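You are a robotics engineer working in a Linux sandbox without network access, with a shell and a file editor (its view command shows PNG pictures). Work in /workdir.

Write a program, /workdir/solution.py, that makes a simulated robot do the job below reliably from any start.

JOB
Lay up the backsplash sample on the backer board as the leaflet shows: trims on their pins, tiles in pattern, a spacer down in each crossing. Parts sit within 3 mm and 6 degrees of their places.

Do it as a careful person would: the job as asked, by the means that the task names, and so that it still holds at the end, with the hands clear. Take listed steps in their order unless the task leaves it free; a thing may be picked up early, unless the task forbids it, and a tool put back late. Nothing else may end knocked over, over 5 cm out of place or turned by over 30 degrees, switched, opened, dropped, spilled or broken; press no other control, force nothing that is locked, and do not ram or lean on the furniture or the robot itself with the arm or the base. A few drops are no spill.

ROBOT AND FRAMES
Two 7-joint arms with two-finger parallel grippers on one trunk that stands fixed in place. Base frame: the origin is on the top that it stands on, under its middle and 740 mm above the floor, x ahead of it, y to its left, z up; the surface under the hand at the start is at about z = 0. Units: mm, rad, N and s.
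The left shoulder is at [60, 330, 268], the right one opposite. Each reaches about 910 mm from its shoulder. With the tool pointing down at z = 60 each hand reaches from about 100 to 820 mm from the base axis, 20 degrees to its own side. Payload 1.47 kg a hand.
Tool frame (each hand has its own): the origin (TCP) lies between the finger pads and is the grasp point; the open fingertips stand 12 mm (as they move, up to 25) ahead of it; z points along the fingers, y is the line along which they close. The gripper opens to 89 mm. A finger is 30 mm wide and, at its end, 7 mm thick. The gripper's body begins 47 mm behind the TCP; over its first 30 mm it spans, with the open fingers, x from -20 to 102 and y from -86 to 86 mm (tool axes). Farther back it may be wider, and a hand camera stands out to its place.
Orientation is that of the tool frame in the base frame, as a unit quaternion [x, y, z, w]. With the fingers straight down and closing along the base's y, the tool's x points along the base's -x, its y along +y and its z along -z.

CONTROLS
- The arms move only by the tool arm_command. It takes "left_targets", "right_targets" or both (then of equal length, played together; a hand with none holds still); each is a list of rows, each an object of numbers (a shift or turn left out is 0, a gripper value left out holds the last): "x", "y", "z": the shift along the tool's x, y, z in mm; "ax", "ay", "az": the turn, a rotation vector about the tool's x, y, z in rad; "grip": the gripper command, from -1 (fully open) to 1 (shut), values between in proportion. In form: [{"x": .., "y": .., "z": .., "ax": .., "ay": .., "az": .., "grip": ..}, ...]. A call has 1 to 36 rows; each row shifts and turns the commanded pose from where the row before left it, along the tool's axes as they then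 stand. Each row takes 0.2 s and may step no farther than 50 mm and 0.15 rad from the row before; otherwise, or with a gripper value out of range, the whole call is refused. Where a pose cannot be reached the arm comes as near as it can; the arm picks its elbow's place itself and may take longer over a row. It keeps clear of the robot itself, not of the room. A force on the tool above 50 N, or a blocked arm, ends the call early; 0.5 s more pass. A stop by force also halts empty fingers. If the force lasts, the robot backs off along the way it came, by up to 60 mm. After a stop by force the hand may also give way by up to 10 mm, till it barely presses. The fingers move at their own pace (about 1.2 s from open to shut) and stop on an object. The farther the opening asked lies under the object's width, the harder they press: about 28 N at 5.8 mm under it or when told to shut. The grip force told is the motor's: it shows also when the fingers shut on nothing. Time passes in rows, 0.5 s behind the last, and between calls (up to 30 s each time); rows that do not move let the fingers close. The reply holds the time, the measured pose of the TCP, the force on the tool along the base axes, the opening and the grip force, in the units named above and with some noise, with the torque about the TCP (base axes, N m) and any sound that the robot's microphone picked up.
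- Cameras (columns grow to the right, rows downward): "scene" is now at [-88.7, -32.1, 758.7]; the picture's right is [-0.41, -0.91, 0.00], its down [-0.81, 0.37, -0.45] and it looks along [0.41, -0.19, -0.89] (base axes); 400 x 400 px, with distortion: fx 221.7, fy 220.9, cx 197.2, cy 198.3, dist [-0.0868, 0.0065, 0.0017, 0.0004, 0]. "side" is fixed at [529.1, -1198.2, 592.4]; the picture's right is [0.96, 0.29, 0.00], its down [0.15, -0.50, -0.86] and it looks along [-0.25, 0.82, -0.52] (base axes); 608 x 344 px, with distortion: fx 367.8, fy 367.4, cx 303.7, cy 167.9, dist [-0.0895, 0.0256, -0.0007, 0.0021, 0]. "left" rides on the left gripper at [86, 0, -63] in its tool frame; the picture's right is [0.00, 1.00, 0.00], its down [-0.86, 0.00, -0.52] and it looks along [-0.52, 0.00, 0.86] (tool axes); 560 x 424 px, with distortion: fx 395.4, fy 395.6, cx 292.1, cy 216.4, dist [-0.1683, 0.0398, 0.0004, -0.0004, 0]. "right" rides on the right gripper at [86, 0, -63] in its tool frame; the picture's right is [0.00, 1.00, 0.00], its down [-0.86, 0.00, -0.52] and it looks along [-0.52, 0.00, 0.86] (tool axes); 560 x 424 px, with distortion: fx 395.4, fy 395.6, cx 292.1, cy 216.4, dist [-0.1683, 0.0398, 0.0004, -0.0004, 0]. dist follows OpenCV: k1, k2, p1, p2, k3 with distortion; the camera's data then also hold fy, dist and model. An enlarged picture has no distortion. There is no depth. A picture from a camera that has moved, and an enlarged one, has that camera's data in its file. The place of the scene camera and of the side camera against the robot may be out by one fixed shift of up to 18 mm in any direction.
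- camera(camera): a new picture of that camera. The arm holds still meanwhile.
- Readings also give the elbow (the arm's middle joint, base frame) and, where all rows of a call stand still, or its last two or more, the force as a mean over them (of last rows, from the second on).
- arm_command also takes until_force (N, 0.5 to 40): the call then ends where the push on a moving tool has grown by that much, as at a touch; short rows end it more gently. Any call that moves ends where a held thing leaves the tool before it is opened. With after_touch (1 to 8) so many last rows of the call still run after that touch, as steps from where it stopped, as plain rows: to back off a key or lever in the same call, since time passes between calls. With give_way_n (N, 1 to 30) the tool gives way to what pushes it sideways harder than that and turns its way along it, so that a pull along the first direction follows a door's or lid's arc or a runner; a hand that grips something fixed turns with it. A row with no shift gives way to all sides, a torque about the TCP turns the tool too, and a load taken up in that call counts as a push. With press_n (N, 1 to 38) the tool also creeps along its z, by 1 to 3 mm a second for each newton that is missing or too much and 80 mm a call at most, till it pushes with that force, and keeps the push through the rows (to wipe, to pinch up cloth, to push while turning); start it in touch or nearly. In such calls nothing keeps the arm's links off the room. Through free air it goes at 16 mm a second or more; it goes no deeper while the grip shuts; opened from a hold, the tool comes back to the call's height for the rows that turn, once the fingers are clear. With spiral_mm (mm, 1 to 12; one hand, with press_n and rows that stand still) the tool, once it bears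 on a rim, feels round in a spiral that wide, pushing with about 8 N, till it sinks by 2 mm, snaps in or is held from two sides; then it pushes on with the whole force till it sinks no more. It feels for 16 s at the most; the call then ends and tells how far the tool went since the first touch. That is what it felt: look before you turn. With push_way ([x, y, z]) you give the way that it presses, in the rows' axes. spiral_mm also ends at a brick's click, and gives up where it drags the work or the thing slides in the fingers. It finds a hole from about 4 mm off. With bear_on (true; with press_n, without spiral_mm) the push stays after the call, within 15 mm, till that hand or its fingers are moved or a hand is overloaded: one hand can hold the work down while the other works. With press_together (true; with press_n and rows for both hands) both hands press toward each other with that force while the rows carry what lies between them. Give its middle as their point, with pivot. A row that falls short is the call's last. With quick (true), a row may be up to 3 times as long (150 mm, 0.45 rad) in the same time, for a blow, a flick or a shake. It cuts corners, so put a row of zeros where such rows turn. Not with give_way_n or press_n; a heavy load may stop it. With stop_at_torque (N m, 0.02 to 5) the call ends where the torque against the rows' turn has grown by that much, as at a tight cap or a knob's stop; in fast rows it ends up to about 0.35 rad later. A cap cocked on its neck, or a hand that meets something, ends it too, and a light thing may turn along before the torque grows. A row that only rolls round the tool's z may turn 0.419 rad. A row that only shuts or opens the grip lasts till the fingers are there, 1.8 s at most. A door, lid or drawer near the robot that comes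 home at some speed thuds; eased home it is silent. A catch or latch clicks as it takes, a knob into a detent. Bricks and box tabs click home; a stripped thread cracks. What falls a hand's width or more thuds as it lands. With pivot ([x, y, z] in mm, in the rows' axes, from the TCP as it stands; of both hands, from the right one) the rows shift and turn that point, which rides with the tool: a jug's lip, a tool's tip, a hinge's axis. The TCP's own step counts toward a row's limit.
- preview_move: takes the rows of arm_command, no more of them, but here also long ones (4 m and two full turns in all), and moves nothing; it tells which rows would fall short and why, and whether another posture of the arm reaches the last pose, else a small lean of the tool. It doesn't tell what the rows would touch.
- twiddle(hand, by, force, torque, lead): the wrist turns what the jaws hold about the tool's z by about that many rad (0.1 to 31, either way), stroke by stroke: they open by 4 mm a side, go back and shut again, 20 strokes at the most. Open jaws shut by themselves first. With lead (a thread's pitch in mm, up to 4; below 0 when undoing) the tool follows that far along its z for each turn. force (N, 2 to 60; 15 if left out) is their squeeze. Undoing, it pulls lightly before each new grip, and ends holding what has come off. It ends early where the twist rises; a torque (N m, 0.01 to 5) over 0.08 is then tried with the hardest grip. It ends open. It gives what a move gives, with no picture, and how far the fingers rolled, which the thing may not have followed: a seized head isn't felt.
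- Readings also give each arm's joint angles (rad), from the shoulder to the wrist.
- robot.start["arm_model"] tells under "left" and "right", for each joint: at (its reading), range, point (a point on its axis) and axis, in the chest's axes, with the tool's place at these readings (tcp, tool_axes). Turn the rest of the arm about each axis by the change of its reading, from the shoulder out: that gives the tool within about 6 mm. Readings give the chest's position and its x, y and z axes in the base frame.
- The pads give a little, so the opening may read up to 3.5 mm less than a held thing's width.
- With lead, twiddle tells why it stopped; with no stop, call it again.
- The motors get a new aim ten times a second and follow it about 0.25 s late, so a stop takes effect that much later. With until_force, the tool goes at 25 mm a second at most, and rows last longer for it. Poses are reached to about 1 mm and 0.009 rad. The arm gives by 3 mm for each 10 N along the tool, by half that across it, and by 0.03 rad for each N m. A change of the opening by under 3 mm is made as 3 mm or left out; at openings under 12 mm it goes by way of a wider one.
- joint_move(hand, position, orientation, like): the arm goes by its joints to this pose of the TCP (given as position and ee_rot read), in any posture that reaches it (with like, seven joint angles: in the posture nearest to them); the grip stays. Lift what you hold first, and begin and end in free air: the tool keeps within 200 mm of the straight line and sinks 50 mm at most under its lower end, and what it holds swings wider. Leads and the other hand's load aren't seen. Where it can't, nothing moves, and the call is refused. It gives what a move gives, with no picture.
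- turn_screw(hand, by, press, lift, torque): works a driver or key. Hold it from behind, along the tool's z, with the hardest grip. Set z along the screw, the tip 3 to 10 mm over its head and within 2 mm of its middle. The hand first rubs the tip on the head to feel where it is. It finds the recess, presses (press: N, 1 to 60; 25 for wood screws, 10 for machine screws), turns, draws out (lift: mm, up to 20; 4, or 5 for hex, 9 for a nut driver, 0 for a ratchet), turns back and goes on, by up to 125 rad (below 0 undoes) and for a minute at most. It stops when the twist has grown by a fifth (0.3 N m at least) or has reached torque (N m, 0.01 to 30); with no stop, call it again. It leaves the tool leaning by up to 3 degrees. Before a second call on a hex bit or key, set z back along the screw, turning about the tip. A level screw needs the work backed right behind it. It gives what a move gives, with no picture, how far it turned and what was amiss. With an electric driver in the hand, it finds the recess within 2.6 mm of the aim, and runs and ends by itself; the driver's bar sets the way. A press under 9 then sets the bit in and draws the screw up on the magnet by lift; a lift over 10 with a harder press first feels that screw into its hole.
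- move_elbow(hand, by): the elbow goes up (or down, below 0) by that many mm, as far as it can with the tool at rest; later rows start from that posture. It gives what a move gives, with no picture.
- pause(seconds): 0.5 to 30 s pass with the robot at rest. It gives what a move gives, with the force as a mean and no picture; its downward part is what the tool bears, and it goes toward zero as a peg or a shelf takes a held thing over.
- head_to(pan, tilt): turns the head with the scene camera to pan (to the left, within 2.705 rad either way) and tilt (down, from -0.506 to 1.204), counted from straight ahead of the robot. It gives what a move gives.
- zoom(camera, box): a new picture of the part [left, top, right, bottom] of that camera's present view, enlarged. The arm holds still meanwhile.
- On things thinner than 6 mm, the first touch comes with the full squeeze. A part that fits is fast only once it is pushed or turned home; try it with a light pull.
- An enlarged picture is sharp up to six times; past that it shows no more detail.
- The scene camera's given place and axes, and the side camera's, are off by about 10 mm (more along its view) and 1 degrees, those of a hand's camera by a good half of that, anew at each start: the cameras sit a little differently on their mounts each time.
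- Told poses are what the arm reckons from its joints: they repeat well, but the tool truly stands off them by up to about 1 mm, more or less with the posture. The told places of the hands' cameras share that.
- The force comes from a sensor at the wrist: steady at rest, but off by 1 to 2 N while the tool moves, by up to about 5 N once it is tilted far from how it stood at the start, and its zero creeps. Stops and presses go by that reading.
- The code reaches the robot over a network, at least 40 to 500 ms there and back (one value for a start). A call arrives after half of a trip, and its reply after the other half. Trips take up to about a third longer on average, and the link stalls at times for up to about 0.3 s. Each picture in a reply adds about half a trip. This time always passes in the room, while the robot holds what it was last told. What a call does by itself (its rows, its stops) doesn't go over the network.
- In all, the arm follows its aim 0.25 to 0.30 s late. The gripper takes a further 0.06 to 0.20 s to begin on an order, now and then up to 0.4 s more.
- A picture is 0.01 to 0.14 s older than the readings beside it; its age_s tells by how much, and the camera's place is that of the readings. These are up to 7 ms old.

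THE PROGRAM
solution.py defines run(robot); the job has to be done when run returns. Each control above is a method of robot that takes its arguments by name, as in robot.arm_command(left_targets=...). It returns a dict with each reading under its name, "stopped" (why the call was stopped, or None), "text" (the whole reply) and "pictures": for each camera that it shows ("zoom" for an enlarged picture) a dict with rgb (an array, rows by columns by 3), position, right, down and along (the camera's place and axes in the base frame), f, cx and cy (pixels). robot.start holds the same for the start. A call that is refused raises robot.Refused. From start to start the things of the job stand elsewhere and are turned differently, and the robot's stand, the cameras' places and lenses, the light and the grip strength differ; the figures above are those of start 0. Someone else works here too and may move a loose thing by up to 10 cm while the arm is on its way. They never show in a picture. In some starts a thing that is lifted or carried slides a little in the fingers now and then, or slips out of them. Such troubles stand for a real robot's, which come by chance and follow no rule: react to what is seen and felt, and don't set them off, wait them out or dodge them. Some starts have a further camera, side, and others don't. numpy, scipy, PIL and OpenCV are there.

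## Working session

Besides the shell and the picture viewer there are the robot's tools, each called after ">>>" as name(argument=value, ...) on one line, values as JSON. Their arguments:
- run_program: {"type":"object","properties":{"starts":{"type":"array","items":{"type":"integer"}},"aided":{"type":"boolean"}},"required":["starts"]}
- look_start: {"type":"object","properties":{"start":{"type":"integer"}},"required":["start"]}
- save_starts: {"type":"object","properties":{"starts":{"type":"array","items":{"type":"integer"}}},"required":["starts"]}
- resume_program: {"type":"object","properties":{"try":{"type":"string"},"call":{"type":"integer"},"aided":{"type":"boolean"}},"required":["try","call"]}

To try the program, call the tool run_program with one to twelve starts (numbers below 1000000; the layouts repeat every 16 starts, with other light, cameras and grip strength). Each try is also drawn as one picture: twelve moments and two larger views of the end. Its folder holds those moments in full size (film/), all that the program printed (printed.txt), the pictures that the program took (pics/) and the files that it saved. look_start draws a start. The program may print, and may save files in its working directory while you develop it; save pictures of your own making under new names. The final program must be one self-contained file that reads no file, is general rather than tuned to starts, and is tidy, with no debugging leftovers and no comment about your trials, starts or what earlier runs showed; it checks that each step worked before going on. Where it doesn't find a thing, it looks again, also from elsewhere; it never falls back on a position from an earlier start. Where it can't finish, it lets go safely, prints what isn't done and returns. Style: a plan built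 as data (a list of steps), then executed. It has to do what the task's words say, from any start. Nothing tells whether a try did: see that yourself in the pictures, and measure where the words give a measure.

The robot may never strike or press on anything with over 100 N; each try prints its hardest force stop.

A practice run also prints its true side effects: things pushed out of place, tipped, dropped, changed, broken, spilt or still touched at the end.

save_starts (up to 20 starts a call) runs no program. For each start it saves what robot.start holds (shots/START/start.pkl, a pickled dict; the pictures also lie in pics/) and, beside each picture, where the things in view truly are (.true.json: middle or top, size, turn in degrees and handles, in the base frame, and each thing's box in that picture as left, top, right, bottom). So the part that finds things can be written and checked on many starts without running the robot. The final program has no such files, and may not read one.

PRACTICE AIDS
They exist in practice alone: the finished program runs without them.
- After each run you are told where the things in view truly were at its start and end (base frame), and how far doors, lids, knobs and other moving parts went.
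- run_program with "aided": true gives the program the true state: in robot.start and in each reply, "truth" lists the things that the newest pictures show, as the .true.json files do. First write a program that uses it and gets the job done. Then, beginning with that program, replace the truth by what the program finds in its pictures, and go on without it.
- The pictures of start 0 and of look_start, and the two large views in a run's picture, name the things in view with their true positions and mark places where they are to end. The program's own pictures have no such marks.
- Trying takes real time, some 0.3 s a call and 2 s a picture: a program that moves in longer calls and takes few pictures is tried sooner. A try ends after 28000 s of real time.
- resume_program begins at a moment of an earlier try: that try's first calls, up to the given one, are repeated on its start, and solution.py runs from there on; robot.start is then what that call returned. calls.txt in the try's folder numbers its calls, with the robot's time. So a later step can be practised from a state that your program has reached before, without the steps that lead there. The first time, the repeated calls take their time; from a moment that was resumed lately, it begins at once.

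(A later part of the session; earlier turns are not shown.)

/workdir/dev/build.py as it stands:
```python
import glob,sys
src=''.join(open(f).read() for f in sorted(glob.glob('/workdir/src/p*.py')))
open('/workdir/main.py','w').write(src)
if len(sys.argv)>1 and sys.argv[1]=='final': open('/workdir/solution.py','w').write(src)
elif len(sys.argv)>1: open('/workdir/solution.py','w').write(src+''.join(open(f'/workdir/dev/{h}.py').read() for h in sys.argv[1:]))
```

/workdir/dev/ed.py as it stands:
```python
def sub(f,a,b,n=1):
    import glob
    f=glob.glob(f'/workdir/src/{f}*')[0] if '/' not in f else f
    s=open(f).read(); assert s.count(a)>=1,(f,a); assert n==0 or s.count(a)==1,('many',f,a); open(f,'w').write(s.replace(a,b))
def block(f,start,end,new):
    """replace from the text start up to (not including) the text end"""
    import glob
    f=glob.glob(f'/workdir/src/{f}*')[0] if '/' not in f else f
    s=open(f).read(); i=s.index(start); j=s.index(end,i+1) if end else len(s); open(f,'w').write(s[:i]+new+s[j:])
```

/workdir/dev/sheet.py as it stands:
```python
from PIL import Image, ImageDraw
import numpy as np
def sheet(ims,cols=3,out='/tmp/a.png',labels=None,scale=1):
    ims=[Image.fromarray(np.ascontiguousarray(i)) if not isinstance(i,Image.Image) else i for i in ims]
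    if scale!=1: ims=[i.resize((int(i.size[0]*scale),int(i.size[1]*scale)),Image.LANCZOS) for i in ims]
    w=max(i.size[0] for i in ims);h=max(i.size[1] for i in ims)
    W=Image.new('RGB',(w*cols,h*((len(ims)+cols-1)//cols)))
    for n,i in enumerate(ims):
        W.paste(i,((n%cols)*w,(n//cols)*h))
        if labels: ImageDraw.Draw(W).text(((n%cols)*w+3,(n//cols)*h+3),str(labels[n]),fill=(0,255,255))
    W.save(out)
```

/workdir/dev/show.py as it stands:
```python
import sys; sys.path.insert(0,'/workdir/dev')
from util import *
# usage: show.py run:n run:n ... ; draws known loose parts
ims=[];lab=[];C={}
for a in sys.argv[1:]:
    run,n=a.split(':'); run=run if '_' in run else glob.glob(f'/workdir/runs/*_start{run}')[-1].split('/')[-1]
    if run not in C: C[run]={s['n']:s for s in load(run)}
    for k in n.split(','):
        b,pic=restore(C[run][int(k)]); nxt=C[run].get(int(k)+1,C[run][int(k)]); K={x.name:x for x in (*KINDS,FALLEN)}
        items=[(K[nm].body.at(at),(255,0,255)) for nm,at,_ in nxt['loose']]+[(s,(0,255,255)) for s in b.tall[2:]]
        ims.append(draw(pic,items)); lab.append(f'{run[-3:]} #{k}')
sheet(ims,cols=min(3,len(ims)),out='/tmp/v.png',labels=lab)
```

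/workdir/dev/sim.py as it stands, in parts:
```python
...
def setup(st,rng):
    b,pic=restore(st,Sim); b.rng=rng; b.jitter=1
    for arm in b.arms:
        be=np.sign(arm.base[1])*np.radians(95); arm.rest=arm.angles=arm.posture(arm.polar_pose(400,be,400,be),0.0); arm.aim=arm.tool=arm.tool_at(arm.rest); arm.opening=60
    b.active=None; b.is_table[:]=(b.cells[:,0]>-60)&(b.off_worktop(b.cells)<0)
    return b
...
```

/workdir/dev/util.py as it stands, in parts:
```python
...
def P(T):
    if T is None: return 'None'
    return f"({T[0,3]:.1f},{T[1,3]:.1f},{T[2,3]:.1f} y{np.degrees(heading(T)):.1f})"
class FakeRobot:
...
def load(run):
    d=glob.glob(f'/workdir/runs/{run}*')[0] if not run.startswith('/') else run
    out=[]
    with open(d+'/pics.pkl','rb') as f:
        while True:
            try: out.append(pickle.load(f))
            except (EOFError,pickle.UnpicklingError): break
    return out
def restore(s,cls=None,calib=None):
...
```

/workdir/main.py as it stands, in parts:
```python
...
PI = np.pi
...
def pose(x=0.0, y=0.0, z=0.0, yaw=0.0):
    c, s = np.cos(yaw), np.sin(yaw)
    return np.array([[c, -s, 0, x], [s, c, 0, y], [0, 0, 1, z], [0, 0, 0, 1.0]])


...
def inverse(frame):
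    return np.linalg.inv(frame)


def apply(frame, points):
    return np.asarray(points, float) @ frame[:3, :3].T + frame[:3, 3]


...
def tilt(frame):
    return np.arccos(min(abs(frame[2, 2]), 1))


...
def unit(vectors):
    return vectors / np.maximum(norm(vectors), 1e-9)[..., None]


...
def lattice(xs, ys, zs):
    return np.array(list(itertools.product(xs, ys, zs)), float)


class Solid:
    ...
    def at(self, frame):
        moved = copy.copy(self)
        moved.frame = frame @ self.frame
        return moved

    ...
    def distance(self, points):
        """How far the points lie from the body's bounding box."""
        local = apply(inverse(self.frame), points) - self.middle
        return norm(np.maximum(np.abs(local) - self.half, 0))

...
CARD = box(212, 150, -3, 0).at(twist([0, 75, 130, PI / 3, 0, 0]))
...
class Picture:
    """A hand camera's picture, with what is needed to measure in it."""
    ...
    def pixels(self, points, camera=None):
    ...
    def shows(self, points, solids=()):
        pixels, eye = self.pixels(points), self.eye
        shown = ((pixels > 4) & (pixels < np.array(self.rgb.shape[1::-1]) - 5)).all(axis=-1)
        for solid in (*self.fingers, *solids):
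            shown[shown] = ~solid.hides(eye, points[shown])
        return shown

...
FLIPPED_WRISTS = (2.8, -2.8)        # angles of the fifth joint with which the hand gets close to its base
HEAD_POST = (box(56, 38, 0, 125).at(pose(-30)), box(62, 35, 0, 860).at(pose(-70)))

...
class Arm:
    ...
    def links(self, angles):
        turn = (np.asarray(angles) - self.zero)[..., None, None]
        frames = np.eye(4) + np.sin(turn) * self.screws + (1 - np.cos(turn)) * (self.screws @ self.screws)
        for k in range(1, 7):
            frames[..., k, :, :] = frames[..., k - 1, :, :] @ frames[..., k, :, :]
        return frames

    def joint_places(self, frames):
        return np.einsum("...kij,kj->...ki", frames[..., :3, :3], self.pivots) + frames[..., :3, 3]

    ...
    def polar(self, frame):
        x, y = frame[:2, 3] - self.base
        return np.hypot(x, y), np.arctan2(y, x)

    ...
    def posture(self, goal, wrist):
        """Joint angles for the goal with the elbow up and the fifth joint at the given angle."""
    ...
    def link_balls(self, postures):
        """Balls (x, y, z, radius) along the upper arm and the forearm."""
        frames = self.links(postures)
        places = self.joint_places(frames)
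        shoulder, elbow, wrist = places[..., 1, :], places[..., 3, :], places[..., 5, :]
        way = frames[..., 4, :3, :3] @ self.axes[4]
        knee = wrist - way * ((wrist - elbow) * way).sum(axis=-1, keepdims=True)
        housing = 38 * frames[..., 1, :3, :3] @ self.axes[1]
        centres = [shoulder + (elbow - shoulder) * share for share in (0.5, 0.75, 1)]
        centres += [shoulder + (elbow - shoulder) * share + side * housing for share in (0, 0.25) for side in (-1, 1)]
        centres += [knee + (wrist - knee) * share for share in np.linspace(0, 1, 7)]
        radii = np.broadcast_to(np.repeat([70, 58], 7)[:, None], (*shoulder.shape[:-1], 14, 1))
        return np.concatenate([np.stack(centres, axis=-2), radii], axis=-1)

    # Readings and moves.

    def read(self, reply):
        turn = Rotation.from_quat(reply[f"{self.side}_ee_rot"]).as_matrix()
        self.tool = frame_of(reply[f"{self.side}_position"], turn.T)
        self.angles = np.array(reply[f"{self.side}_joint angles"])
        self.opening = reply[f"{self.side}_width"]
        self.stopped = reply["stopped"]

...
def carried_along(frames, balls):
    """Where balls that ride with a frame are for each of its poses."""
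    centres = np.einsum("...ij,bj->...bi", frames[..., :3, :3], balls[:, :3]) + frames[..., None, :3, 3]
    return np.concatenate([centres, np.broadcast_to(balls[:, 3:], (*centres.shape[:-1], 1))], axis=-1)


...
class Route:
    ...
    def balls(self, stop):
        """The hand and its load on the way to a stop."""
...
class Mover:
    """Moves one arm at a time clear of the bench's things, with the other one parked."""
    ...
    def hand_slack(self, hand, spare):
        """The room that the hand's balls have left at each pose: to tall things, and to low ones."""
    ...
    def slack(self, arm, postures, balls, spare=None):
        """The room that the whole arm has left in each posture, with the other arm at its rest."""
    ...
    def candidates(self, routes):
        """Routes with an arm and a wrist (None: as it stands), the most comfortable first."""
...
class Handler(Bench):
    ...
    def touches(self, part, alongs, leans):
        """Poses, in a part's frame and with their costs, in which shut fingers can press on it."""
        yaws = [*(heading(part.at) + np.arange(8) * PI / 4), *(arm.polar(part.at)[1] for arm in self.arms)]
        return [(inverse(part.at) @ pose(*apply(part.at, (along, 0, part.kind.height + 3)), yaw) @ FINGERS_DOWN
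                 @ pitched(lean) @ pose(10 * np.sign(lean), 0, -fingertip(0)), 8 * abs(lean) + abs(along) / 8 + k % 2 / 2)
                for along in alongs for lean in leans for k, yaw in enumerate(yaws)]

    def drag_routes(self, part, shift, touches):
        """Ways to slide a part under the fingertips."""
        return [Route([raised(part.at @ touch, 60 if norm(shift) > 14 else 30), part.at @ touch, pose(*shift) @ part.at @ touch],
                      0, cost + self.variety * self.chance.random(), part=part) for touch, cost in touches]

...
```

View /tmp/v.png

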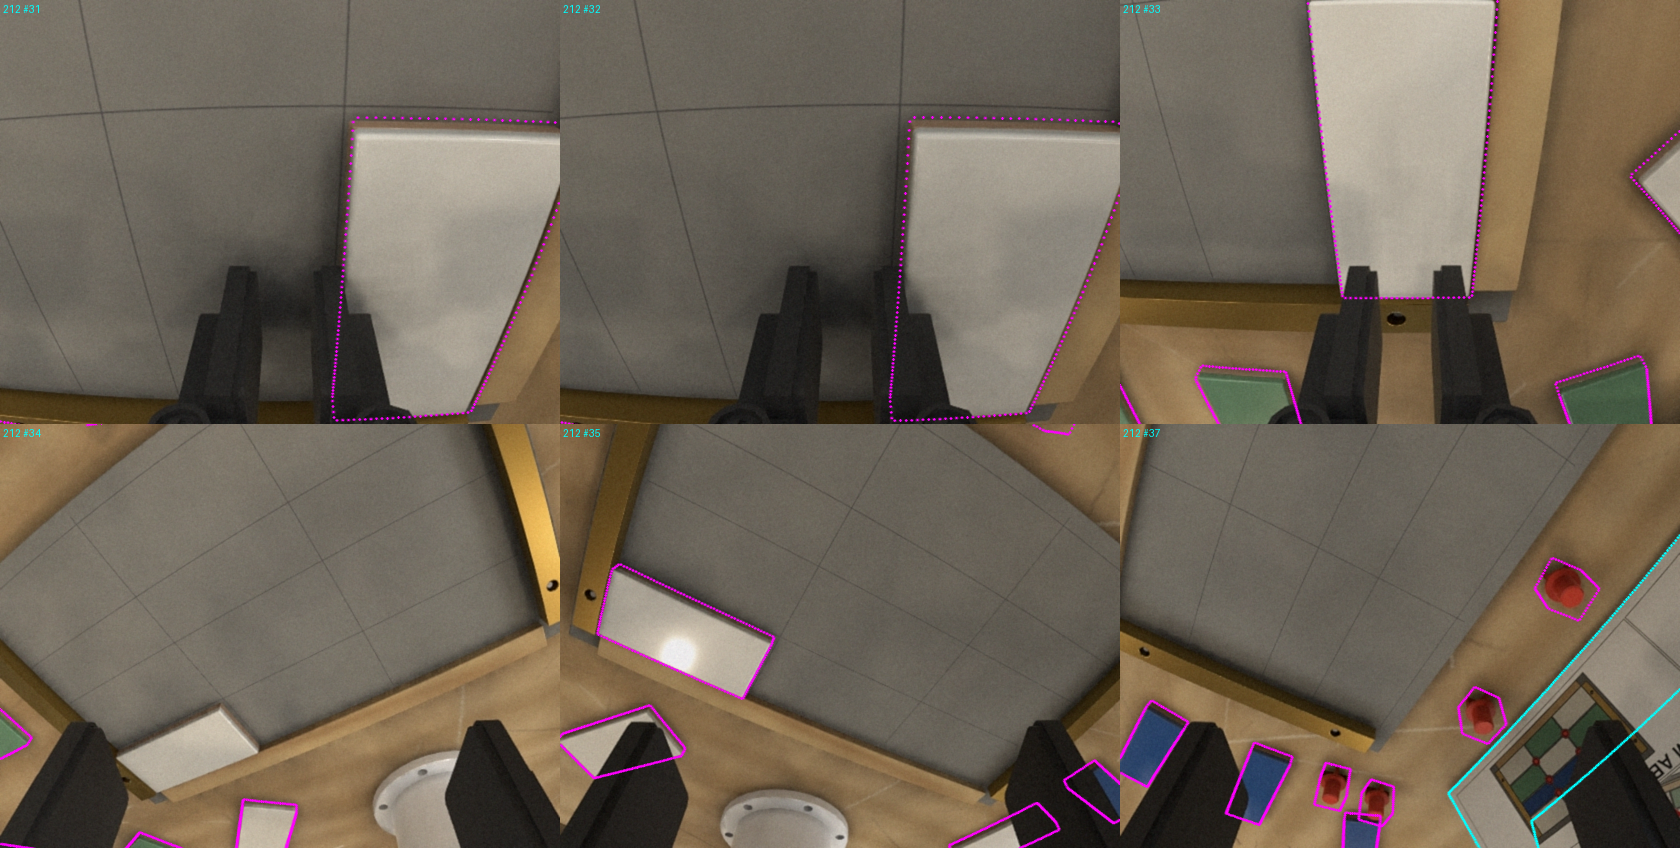

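```bash
cd /workdir && W=200 dev/L 017_start213 0 108 | grep -a -A21 "survey\|leaflet" | grep -av "fit_board\|calibrate\|picture\|enter\|note" | cut -c1-100 | paste -sd' ' | cut -c1-1500; W=200 dev/L 017_start213 600 640 | cut -c1-150 | head -30; python3 dev/show.py 017_start213:$(python3 - <<'E'
import sys; sys.path.insert(0,'/workdir/dev')
from util import *
S=load('017_start213'); out=[]
for s in S:
    b,pic=restore(s)
    if pic.shows(np.array([[860.,-160,0]]))[0] and len(out)<3 and s['leaflet'] is not None: out.append(s['n'])
print(','.join(map(str,out)))
E
)
```

```text
[ 38.0 c20] find_leaflet (16.3,214.4,-0.0 y-0.7) -- [ 96.4 c50] survey   green tile (685.8,-69.3,0.0 y14.7) from 441  green tile (678.8,-158.1,0.0 y2.8) from 489  white tile (681.4,37.4,0.0 y94.3) from 401  white tile (788.5,86.6,0.0 y170.2) from 420  white tile (743.2,235.2,0.0 y151.0) from 536  blue liner (164.3,135.9,0.0 y179.9) from 429  blue liner (113.5,-0.4,0.0 y5.7) from 420  spacer (195.8,-57.6,0.0 y79.5) from 396  spacer (210.3,-162.0,0.0 y15.1) from 418  spacer (308.8,-169.5,0.0 y32.8) from 320  spacer (443.9,-161.6,0.0 y9.2) from 333  spacer (499.7,-174.2,0.0 y16.7) from 431  spacer (587.9,-167.7,0.0 y0.4) from 493  blue liner (92.4,-79.7,0.0 y163.9) from 433  white tile (411.7,208.3,0.0 y32.5) from 456  trim (38.3,-213.4,0.0 y26.2) from 496  trim (-5.0,175.1,0.0 y56.0) from 515  green tile (816.5,-89.1,0.0 y44.8) from 486  green tile (731.5,-271.4,0.0 y11.3) from 572  white tile (900.0,-227.2,0.0 y100.3) from 597 [cpu 10.35]
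[ 600.8 c494] picture #114 left
[ 600.8 c494] fit_board #114 hits 62/67 pin12 d [-0.55 -0.42 0.89 0.03 -0.06 0.01]
[ 600.8 c494] gauge #114 white tile (-107.4,79.6,12.0 y-0.0) 66/68 pin19
[ 602.0 c496] picture #115 left
[ 602.0 c496] fit_board #115 hits 101/107 pin14 d [-0.18 0.17 0.42 -0.2 -0.51 0.11]
[ 602.0 c496] gauge #115 white tile (-108.0,76.6,12.0 y0.0) 64/67 pin18
[ 605.7 c498] enter 3 routes -> left cost 0.0 (556.6,-81.3,78.0 y-179.2)
[ 605.7 c499] picture #116 left
[ 605.7 c499] fit_board #116 hits 176/185 pin72 d [ 0.47 -1.18 0.04 -0.2 -0.07 -0.03]
[ 605.7 c499] gauge #116 white tile (-108.4,76.2,12.0 y-0.0) 84/84 pin19
[ 605.7 c499] finish ----- left white tile of row 4
[ 605.7 c499] lay ===== left white tile of row 4: (-108.4,76.2,12.0 y-0.0) misfit 0.52 [cpu 1.33]
[ 605.7 c499] enter 32 routes -> NONE
[ 605.7 c499] move_aside -> False
[ 605.7 c499] drag_clear -> False
[ 605.7 c499] SETBACK no white tile can be brought to its place
[ 608.4 c501] enter 250 routes -> left cost -12.0 (533.9,-61.6,200.0 y150.0)
[ 608.4 c502] picture #117 left
[ 608.4 c502] note #117 green:1 white:0 blue :0 trim:0 space:6 [cpu 1.08]
[ 611.0 c503] enter 250 routes -> left cost -11.9 (447.2,-104.9,200.0 y180.0)
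[ 611.0 c504] picture #118 left
[ 611.0 c504] note #118 green:1 white:0 blue :0 trim:0 space:6 [cpu 1.32]
[ 614.0 c505] enter 226 routes -> left cost -12.0 (537.2,-104.9,200.0 y-150.0)
[ 614.0 c506] picture #119 left
[ 614.0 c506] note #119 green:1 white:0 blue :0 trim:0 space:6
[ 619.4 c507] enter 247 routes -> left cost -12.0 (440.2,359.0,315.0 y90.0)
[ 619.4 c508] picture #120 left
[ 619.4 c508] note #120 green:1 white:0 blue :0 trim:0 space:6
[ 622.5 c509] enter 242 routes -> left cost -11.0 (190.2,-16.0,315.0 y0.0)
[ 622.5 c510] picture #121 left
```

View /tmp/v.png

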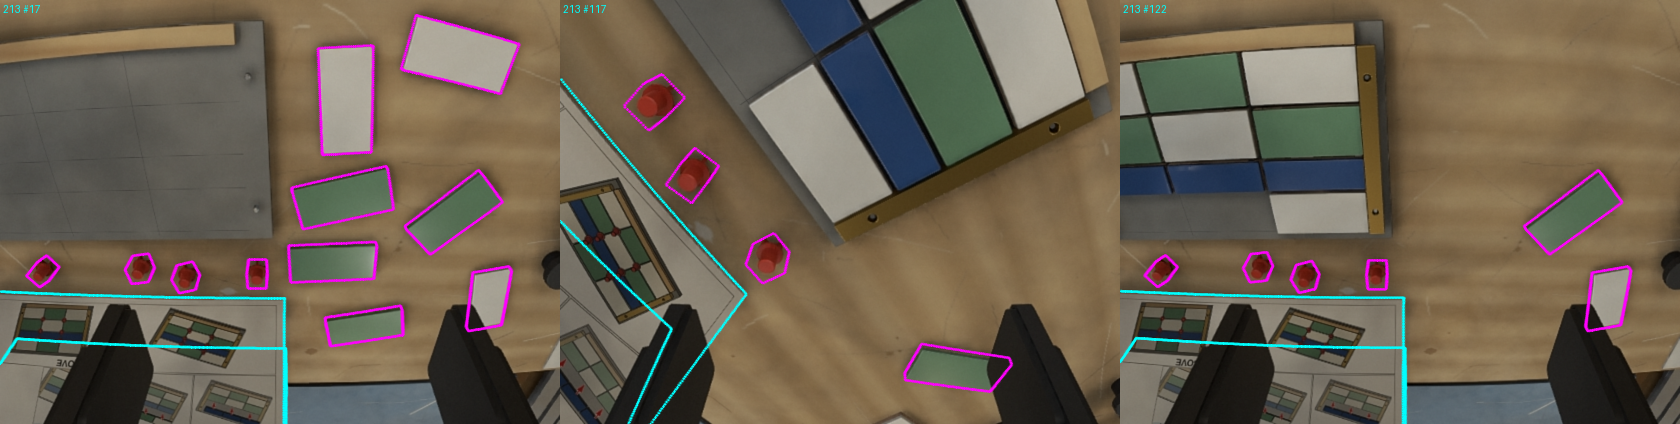

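```bash
cd /workdir && export OMP_NUM_THREADS=1; cat > /tmp/t1.py <<'E'
import sys; sys.path.insert(0,'/workdir/dev')
from sim import *
S={s['n']:s for s in load('017_start213')}
b=setup(S[116],np.random.default_rng(0))
for part in [p for p in b.loose if p.at[0,3]>800]:
    print(part.kind.name,P(part.at))
    T=b.touches(part,{0,-37,37},(-0.35,-0.5,-0.6,0.35,0.6,0.75))
    for touch,c in T:
        r=b.drag_routes(part,(0,0),[(touch,c)])[0]
        c=b.candidates([r])
        if not c: continue
        hs=[np.min(b.hand_slack(carried_along(s[None],r.balls(k)),part),axis=1).round() for k,s in enumerate(r.stops[:2])]
        arm=c[0][1]; q=[arm.posture(s,0.0) for s in r.stops[:2]]
        sl=[None if x is None else np.min(b.slack(arm,x[None],r.balls(0),part),axis=1).round() for x in q]
        print('  ',arm.side,P(r.stops[1]),'lean %.2f'%tilt(r.stops[1]),'wr %.0f'%arm.polar(r.stops[1]@pose(z=-247))[0],hs,sl)
E
python3 /tmp/t1.py | head -50
```

```text
green tile (816.5,-89.1,0.0 y44.8)
   right (817.2,-89.7,38.5 y134.8) lean 0.35 wr 759 [array([214.,  42.]), array([202.,  12.])] [None, None]
   right (817.5,-89.1,38.5 y179.8) lean 0.35 wr 715 [array([161.,  42.]), array([148.,  12.])] [array([-14.,  42.]), array([-16.,  12.])]
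   right (817.2,-88.4,38.5 y-135.2) lean 0.35 wr 721 [array([131.,  42.]), array([122.,  12.])] [array([-17.,  42.]), array([-19.,  12.])]
   right (814.4,-86.9,38.4 y134.8) lean 0.50 wr 746 [array([213.,  41.]), array([201.,  11.])] [None, None]
   right (813.5,-89.1,38.4 y179.8) lean 0.50 wr 679 [array([150.,  41.]), array([138.,  11.])] [array([-6., 41.]), array([-8., 11.])]
   right (814.4,-91.2,38.4 y-135.2) lean 0.50 wr 688 [array([119.,  41.]), array([110.,  11.])] [array([-9., 41.]), array([-12.,  11.])]
   right (816.5,-92.1,38.4 y-90.2) lean 0.50 wr 766 [array([176.,  41.]), array([172.,  11.])] [None, None]
   right (812.6,-85.1,37.9 y134.8) lean 0.60 wr 739 [array([212.,  41.]), array([199.,  11.])] [None, None]
   right (810.9,-89.0,37.9 y179.8) lean 0.60 wr 657 [array([143.,  41.]), array([132.,  11.])] [array([-2., 41.]), array([-5., 11.])]
   right (812.5,-93.0,37.9 y-135.2) lean 0.60 wr 668 [array([112.,  41.]), array([104.,  11.])] [array([-5., 41.]), array([-8., 11.])]
   right (816.5,-94.7,37.9 y-90.2) lean 0.60 wr 762 [array([174.,  41.]), array([167.,  11.])] [None, None]
   right (817.2,-88.4,38.5 y44.8) lean 0.35 wr 721 [array([176.,  42.]), array([165.,  12.])] [array([-17.,  42.]), array([-19.,  12.])]
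   right (817.2,-89.7,38.5 y-45.2) lean 0.35 wr 759 [array([214.,  42.]), array([202.,  12.])] [None, None]
   right (817.5,-89.1,38.5 y-0.2) lean 0.35 wr 715 [array([196.,  42.]), array([183.,  12.])] [array([-14.,  42.]), array([-16.,  12.])]
   right (817.4,-89.5,38.5 y-29.0) lean 0.35 wr 739 [array([205.,  42.]), array([194.,  12.])] [None, None]
   right (817.4,-88.8,38.5 y17.7) lean 0.35 wr 710 [array([183.,  42.]), array([171.,  12.])] [array([-14.,  42.]), array([-15.,  12.])]
   right (812.5,-93.0,37.9 y44.8) lean 0.60 wr 668 [array([132.,  41.]), array([119.,  11.])] [array([-5., 41.]), array([-8., 11.])]
   right (816.5,-94.7,37.9 y89.8) lean 0.60 wr 762 [array([175.,  41.]), array([165.,  11.])] [None, None]
   left (812.6,-85.1,37.9 y-45.2) lean 0.60 wr 727 [array([212.,  41.]), array([199.,  11.])] [None, None]
   right (810.9,-89.0,37.9 y-0.2) lean 0.60 wr 657 [array([173.,  41.]), array([161.,  11.])] [array([-2., 41.]), array([-5., 11.])]
   right (811.6,-86.3,37.9 y-29.0) lean 0.60 wr 702 [array([195.,  41.]), array([183.,  11.])] [array([-4., 41.]), array([-6., 11.])]
   right (811.2,-90.8,37.9 y17.7) lean 0.60 wr 649 [array([155.,  41.]), array([142.,  11.])] [array([-4., 41.]), array([-7., 11.])]
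   right (809.8,-95.7,36.8 y44.8) lean 0.75 wr 641 [array([93., 41.]), array([80., 11.])] [array([-11.,  41.]), array([-18.,  11.])]
   right (816.5,-98.5,36.8 y89.8) lean 0.75 wr 759 [array([157.,  41.]), array([149.,  11.])] [None, None]
   left (816.6,-79.6,36.8 y-90.2) lean 0.75 wr 795 [array([224.,  41.]), array([219.,  11.])] [None, None]
   left (809.9,-82.4,36.8 y-45.2) lean 0.75 wr 696 [array([210.,  41.]), array([197.,  11.])] [array([88., 41.]), array([69., 11.])]
   right (807.1,-89.0,36.8 y-0.2) lean 0.75 wr 627 [array([159.,  41.]), array([147.,  11.])] [array([ 2., 41.]), array([-1., 11.])]
   right (808.3,-84.5,36.8 y-29.0) lean 0.75 wr 684 [array([189.,  41.]), array([176.,  11.])] [array([ 4., 41.]), array([ 2., 11.])]
   right (807.5,-91.9,36.8 y17.7) lean 0.75 wr 616 [array([138.,  41.]), array([124.,  11.])] [array([-3., 41.]), array([-7., 11.])]
   right (791.0,-115.8,38.5 y134.8) lean 0.35 wr 725 [array([180.,  42.]), array([168.,  12.])] [None, None]
   right (791.2,-115.1,38.5 y179.8) lean 0.35 wr 681 [array([129.,  42.]), array([115.,  12.])] [array([-5., 42.]), array([-7., 12.])]
   right (791.0,-114.5,38.5 y-135.2) lean 0.35 wr 689 [array([97., 42.]), array([88., 12.])] [array([-7., 42.]), array([-9., 12.])]
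   right (790.3,-114.2,38.5 y-90.2) lean 0.35 wr 742 [array([149.,  42.]), array([145.,  12.])] [None, None]
   right (788.2,-113.0,38.4 y134.8) lean 0.50 wr 712 [array([178.,  41.]), array([167.,  11.])] [array([-6., 41.]), array([-8., 11.])]
   right (787.3,-115.1,38.4 y179.8) lean 0.50 wr 646 [array([118.,  41.]), array([105.,  11.])] [array([ 1., 41.]), array([-2., 11.])]
   right (788.1,-117.3,38.4 y-135.2) lean 0.50 wr 657 [array([84., 41.]), array([76., 11.])] [array([ 0., 41.]), array([-3., 11.])]
   right (790.3,-118.2,38.4 y-90.2) lean 0.50 wr 736 [array([145.,  41.]), array([141.,  11.])] [None, None]
   right (786.3,-111.1,37.9 y134.8) lean 0.60 wr 704 [array([177.,  41.]), array([166.,  11.])] [array([-1., 41.]), array([-3., 11.])]
   right (784.6,-115.1,37.9 y179.8) lean 0.60 wr 624 [array([112.,  41.]), array([99., 11.])] [array([ 3., 41.]), array([ 0., 11.])]
   right (786.3,-119.1,37.9 y-135.2) lean 0.60 wr 637 [array([77., 41.]), array([70., 11.])] [array([ 3., 41.]), array([-3., 11.])]
   right (790.3,-120.8,37.9 y-90.2) lean 0.60 wr 733 [array([142.,  41.]), array([133.,  11.])] [None, None]
   right (791.0,-114.5,38.5 y44.8) lean 0.35 wr 689 [array([141.,  42.]), array([131.,  12.])] [array([-7., 42.]), array([-9., 12.])]
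   right (790.3,-114.2,38.5 y89.8) lean 0.35 wr 742 [array([163.,  42.]), array([153.,  12.])] [None, None]
   right (791.0,-115.8,38.5 y-45.2) lean 0.35 wr 725 [array([180.,  42.]), array([168.,  12.])] [None, None]
   right (791.2,-115.1,38.5 y-0.2) lean 0.35 wr 681 [array([162.,  42.]), array([150.,  12.])] [array([-5., 42.]), array([-7., 12.])]
   right (791.1,-115.6,38.5 y-29.0) lean 0.35 wr 705 [array([172.,  42.]), array([160.,  12.])] [array([-8., 42.]), array([-10.,  12.])]
   right (791.2,-114.9,38.5 y17.7) lean 0.35 wr 678 [array([149.,  42.]), array([137.,  12.])] [array([-5., 42.]), array([-8., 12.])]
   right (786.3,-119.1,37.9 y44.8) lean 0.60 wr 637 [array([100.,  41.]), array([87., 11.])] [array([ 3., 41.]), array([-3., 11.])]
   right (790.3,-120.8,37.9 y89.8) lean 0.60 wr 733 [array([140.,  41.]), array([131.,  11.])] [None, None]
```

```bash
cd /workdir && export OMP_NUM_THREADS=1; cat > /tmp/t1.py <<'E'
import sys; sys.path.insert(0,'/workdir/dev')
from sim import *
S={s['n']:s for s in load('017_start213')}
b=setup(S[116],np.random.default_rng(0)); arm=b.arms[1]
print(P(b.leaflet), apply(CARD.at(b.leaflet).frame,lattice((-212,212),(-150,150),(0,))))
part=[p for p in b.loose if p.at[0,3]>850][0]
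for lean in (0.6,0.75):
  for al in (0,37):
    touch,c=b.touches(part,{al},(lean,))[-1]
    T=part.at@touch; q=arm.posture(T,0.0)
    print(P(T),lean,q)
    if q is None: continue
    L=arm.link_balls(q)
    if al==0: print(L[:,:3].round().astype(int).tolist())
    for s in b.tall[2:]: print((s.distance(L[:,:3])-L[:,3]-10).round())
print(arm.pivots,arm.axes,arm.limits,arm.zero)
E
python3 /tmp/t1.py; python3 - <<'E'
import cv2,glob,numpy as np
fs=sorted(glob.glob('/workdir/shots/5/pics/*.png')); print(fs)
im=[cv2.imread(f) for f in fs if 'side' in f or 'scene' in f]
im=[cv2.resize(i,None,fx=800/i.shape[0],fy=800/i.shape[0],interpolation=cv2.INTER_CUBIC) for i in im]
cv2.imwrite('/tmp/v.png',np.hstack(im))
E
```

```text
(408.1,-221.1,-0.0 y-179.8) [[ 620.08 -220.56    0.11]
 [ 620.48 -370.56  259.91]
 [ 196.08 -221.74    0.08]
 [ 196.49 -371.74  259.89]]
(894.4,-227.9,37.9 y7.0) 0.6 [ 0.12  1.35 -0.    0.69  0.    0.51  0.  ]
[[207, -312, 275], [281, -303, 278], [355, -294, 282], [65, -368, 268], [55, -292, 268], [138, -359, 271], [129, -283, 271], [389, -290, 351], [440, -283, 326], [491, -277, 301], [542, -271, 275], [592, -265, 250], [643, -259, 224], [694, -252, 199]]
[-21. -11.  -2.  52.  79. -19.  26.  55.  42.  33.  26.  19.  14.  35.]
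[ 30.  35.  40.  87.  96.  41.  51. 121.  97.  74.  53.  33.  20.  37.]
(887.8,-191.5,37.9 y7.0) 0.6 [ 0.18  1.33 -0.04  0.71  0.    0.5   0.07]
[-12.   1.  14.  50.  81. -20.  31.  72.  62.  56.  50.  43.  39.  52.]
[ 33.  41.  49.  85.  98.  41.  55. 129. 107.  86.  67.  52.  43.  56.]
(890.6,-228.4,36.8 y7.0) 0.75 [ 0.12  1.24 -0.    0.98  0.    0.17  0.  ]
[[206, -312, 290], [279, -303, 302], [352, -294, 313], [65, -368, 268], [55, -292, 268], [138, -359, 279], [128, -283, 279], [399, -288, 374], [444, -283, 340], [489, -277, 305], [534, -272, 270], [579, -266, 235], [624, -261, 200], [668, -255, 166]]
[-13.   0.  14.  52.  79. -17.  30.  73.  51.  35.  23.  10.  -3.   3.]
[ 46.  58.  70.  87.  96.  48.  58. 144. 111.  78.  48.  21.   1.  12.]
(884.0,-192.0,36.8 y7.0) 0.75 [ 0.2   1.24 -0.06  1.    0.    0.16  0.08]
[ -4.  14.  31.  49.  81. -17.  36.  91.  73.  60.  47.  35.  23.  22.]
[ 48.  62.  77.  84.  99.  48.  61. 151. 120.  90.  63.  41.  28.  36.]
[[  59.9 -329.9  267.9]
 [  59.9 -329.9  267.9]
 [  39.9 -255.2  550.6]
 [  52.3 -304.3  564.4]
 [ 138.8 -644.7  563.9]
 [ 138.8 -644.7  563.9]
 [ 157.5 -718.3  466.9]] [[ 0.    0.    1.  ]
 [ 0.97  0.26  0.  ]
 [-0.07  0.25  0.96]
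 [ 0.97  0.25  0.  ]
 [ 0.24 -0.94 -0.22]
 [ 0.97  0.25  0.  ]
 [ 0.    0.   -1.  ]] [[-3.05  3.05]
 [-2.02  2.06]
 [-3.05  3.05]
 [-0.05  3.16]
 [-3.05  3.05]
 [-1.66  3.11]
 [-3.05  3.05]] [-1.31 -0.27 -0.01  2.06 -0.    1.35  1.82]
['/workdir/shots/5/pics/000_left.png', '/workdir/shots/5/pics/000_right.png', '/workdir/shots/5/pics/000_scene.png', '/workdir/shots/5/pics/000_side.png']
```

View /tmp/v.png

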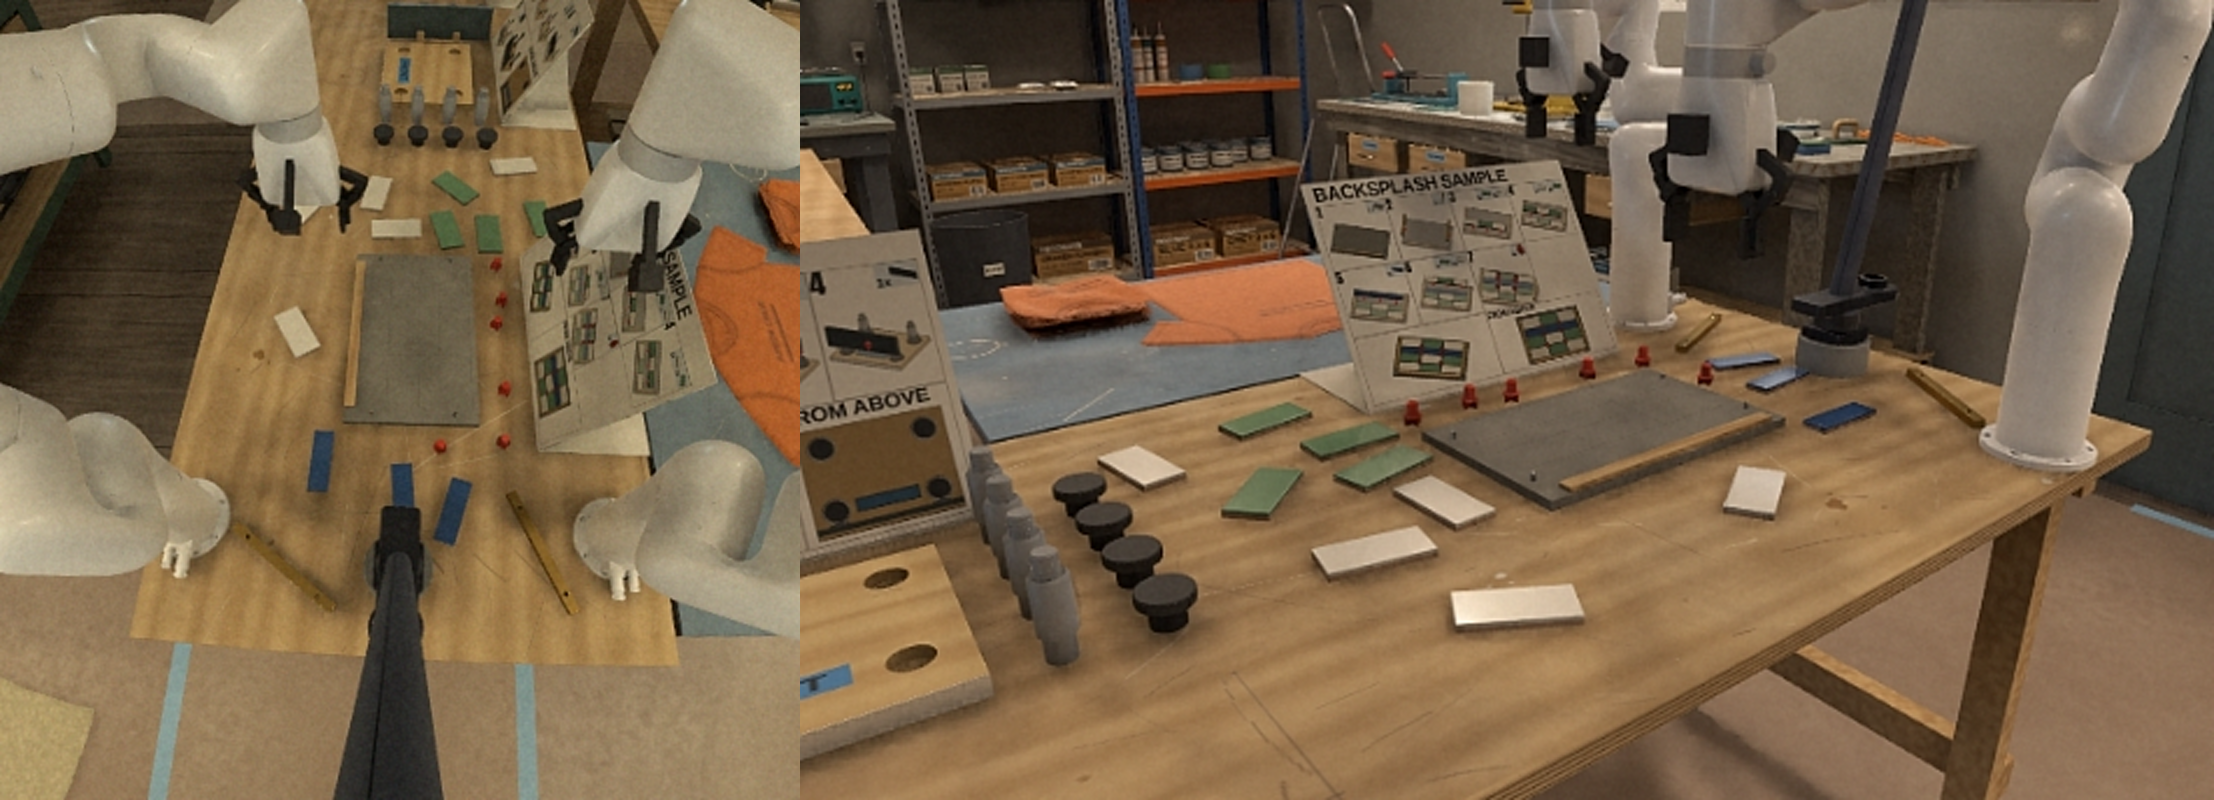

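```bash
cd /workdir && cat > dev/links.py <<'E'
import sys; sys.path.insert(0,'/workdir/dev')
from util import *
ims=[]
for a in sys.argv[1:]:
    n,cam=a.split(':'); R=FakeRobot(int(n)); m=Mover(R); shot=R.start['pictures'][cam]
    pic=Picture(shot,m.arms[0]); k=700/shot['rgb'].shape[0]
    im=cv2.resize(pic.rgb,None,fx=k,fy=k,interpolation=cv2.INTER_CUBIC)
    for arm in m.arms:
        for *c,r in arm.link_balls(arm.angles):
            c=np.array(c); w=unit(c-pic.eye); u=unit(np.cross(w,(0,0,1.))); v=np.cross(w,u); t=np.linspace(0,2*PI,40)[:,None]
            pts=c+r*(np.cos(t)*u+np.sin(t)*v)
            if apply(inverse(pic.camera),pts)[:,2].min()>60: cv2.polylines(im,[np.rint(pic.pixels(pts)*k).astype(np.int32)],False,(255,0,255),1,cv2.LINE_AA)
        t=np.linspace(0,2*PI,40)
        cv2.polylines(im,[np.rint(pic.pixels(np.c_[arm.base[0]+63*np.cos(t),arm.base[1]+63*np.sin(t),0*t+5])*k).astype(np.int32)],False,(0,255,255),1,cv2.LINE_AA)
    ims.append(im)
cv2.imwrite('/tmp/v.png',np.hstack(ims)[...,::-1])
E
python3 - <<'E'
import sys; sys.path.insert(0,'dev')
from ed import *
block('p4','        housing = 38 *','    # Readings and moves','''        along, aside = frames[..., 2, :3, :3] @ self.axes[2], frames[..., 1, :3, :3] @ self.axes[1]
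        centres = [shoulder + length * along + bulge * aside for length, bulge in UPPER_ARM]
        centres += [elbow + bulge * frames[..., 3, :3, :3] @ self.axes[3] for bulge in (-35, 25)]
        centres += [knee + (wrist - knee) * share for share in np.linspace(0, 1, 7)]
        radii = np.broadcast_to(np.repeat([52, 58], (len(UPPER_ARM), 9))[:, None], (*shoulder.shape[:-1], len(centres), 1))
        return np.concatenate([np.stack(centres, axis=-2), radii], axis=-1)

''')
sub('p4','HEAD_POST = (','''UPPER_ARM = ((0, 0), (0, 60), (55, 0), (55, 55), (105, 0), (105, 35), (150, 5), (195, 0), (240, 0))    # along and aside
HEAD_POST = (''')
E
python3 dev/build.py; python3 - <<'E'
import sys; sys.path.insert(0,'/workdir/dev')
from util import *
for n in range(16):
    R=FakeRobot(n); m=Mover(R); o=[]
    for cam in ('side','scene'):
        if cam in R.start['pictures']:
            pic=Picture(R.start['pictures'][cam],m.arms[0]); o.append((cam,[int(pic.shows(a.link_balls(a.angles)[:,:3]).sum()) for a in m.arms]))
    print(n,o,end='; ')
E
python3 dev/links.py 0:side 5:scene
```

```text
0 [('side', [9, 8]), ('scene', [9, 13])]; 1 [('side', [9, 7]), ('scene', [11, 13])]; 2 [('side', [9, 9]), ('scene', [10, 13])]; 3 [('side', [9, 9]), ('scene', [11, 12])]; 4 [('side', [9, 7]), ('scene', [9, 18])]; 5 [('side', [9, 9]), ('scene', [13, 4])]; 6 [('side', [9, 7]), ('scene', [9, 7])]; 7 [('side', [9, 10]), ('scene', [7, 18])]; 8 [('side', [5, 8]), ('scene', [10, 17])]; 9 [('side', [9, 7]), ('scene', [11, 18])]; 10 [('side', [10, 18]), ('scene', [18, 14])]; 11 [('side', [6, 7]), ('scene', [9, 17])]; 12 [('side', [9, 7]), ('scene', [9, 14])]; 13 [('side', [9, 6]), ('scene', [10, 18])]; 14 [('side', [9, 8]), ('scene', [12, 13])]; 15 [('side', [7, 7]), ('scene', [10, 18])]; 
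```

View /tmp/v.png

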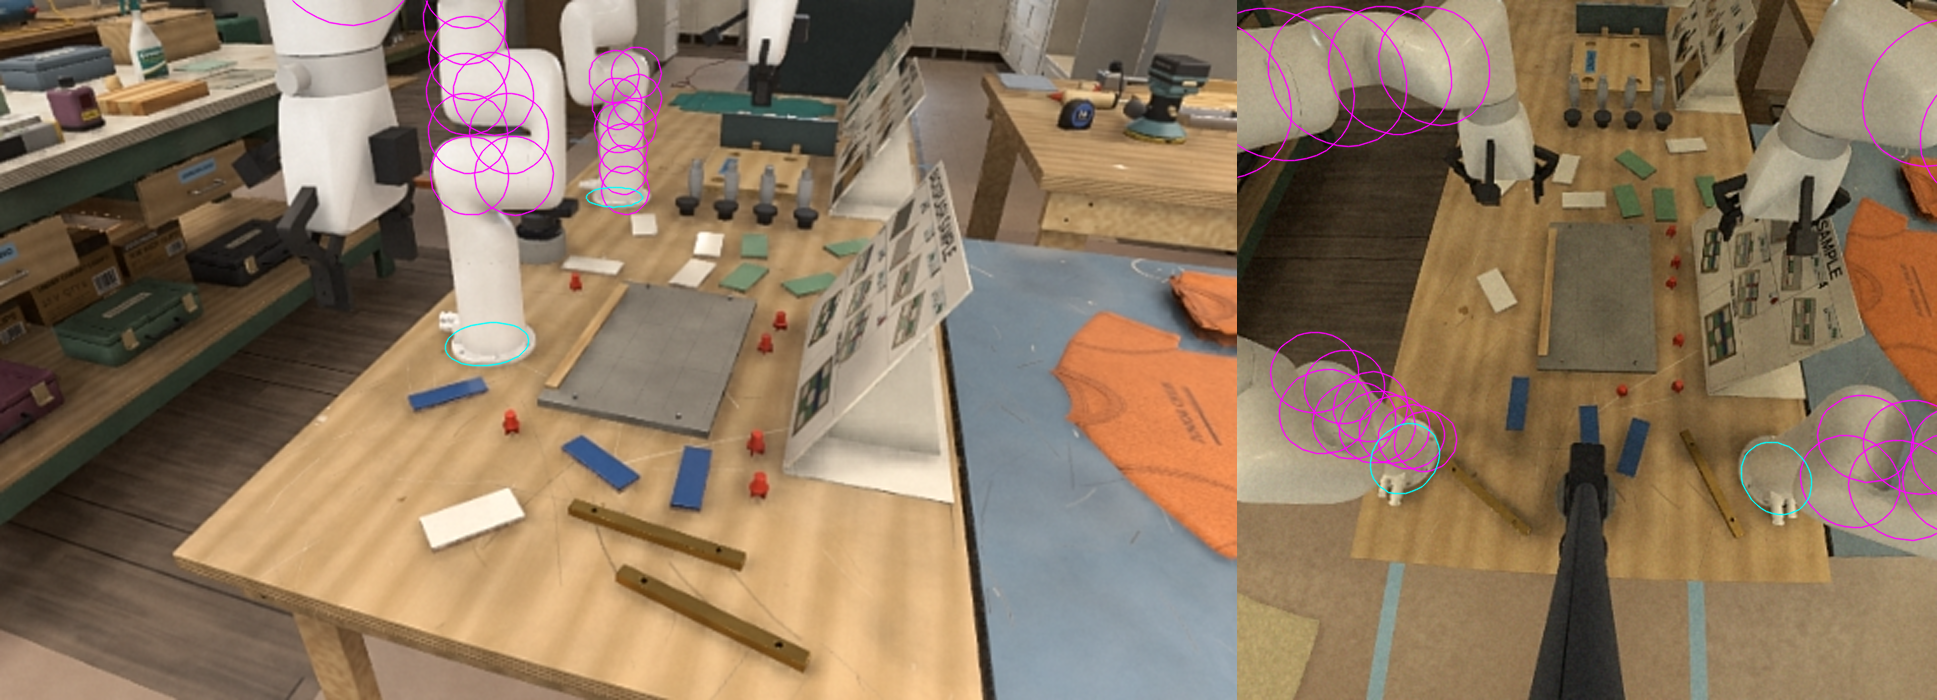

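```bash
cd /workdir && python3 - <<'E'
import sys; sys.path.insert(0,'dev')
from ed import *
block('p4','    def link_balls','    # Readings and moves','''    def link_balls(self, postures):
        """Balls (x, y, z, radius) along the upper arm and the forearm."""
        frames = self.links(postures)
        _, shoulder, _, elbow, _, wrist, _ = np.moveaxis(self.joint_places(frames), -2, 0)
        _, aside, along, hinge, way, _, _ = self.sense * np.einsum("...kij,kj->k...i", frames[..., :3, :3], self.axes)
        knee = wrist - way * ((wrist - elbow) * way).sum(axis=-1, keepdims=True)
        balls = [(shoulder + length * along + bulge * aside, 50) for length, bulge in UPPER_ARM]
        balls += [(elbow + bulge * hinge, 56) for bulge in (-45, 10)]
        balls += [(knee + (wrist - knee) * share, 58) for share in np.linspace(0, 1, 7)]
        return np.stack([np.insert(centre, 3, radius, axis=-1) for centre, radius in balls], axis=-2)

''')
block('p4','UPPER_ARM =','HEAD_POST','''UPPER_ARM = ((0, 0), (0, 75), (50, 0), (50, 75), (100, 0), (110, 70), (150, 0), (195, 0), (240, 0))     # along, aside
''')
E
python3 dev/build.py; python3 dev/links.py 10:side 10:scene 9:scene
```

```text
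(no output)
```

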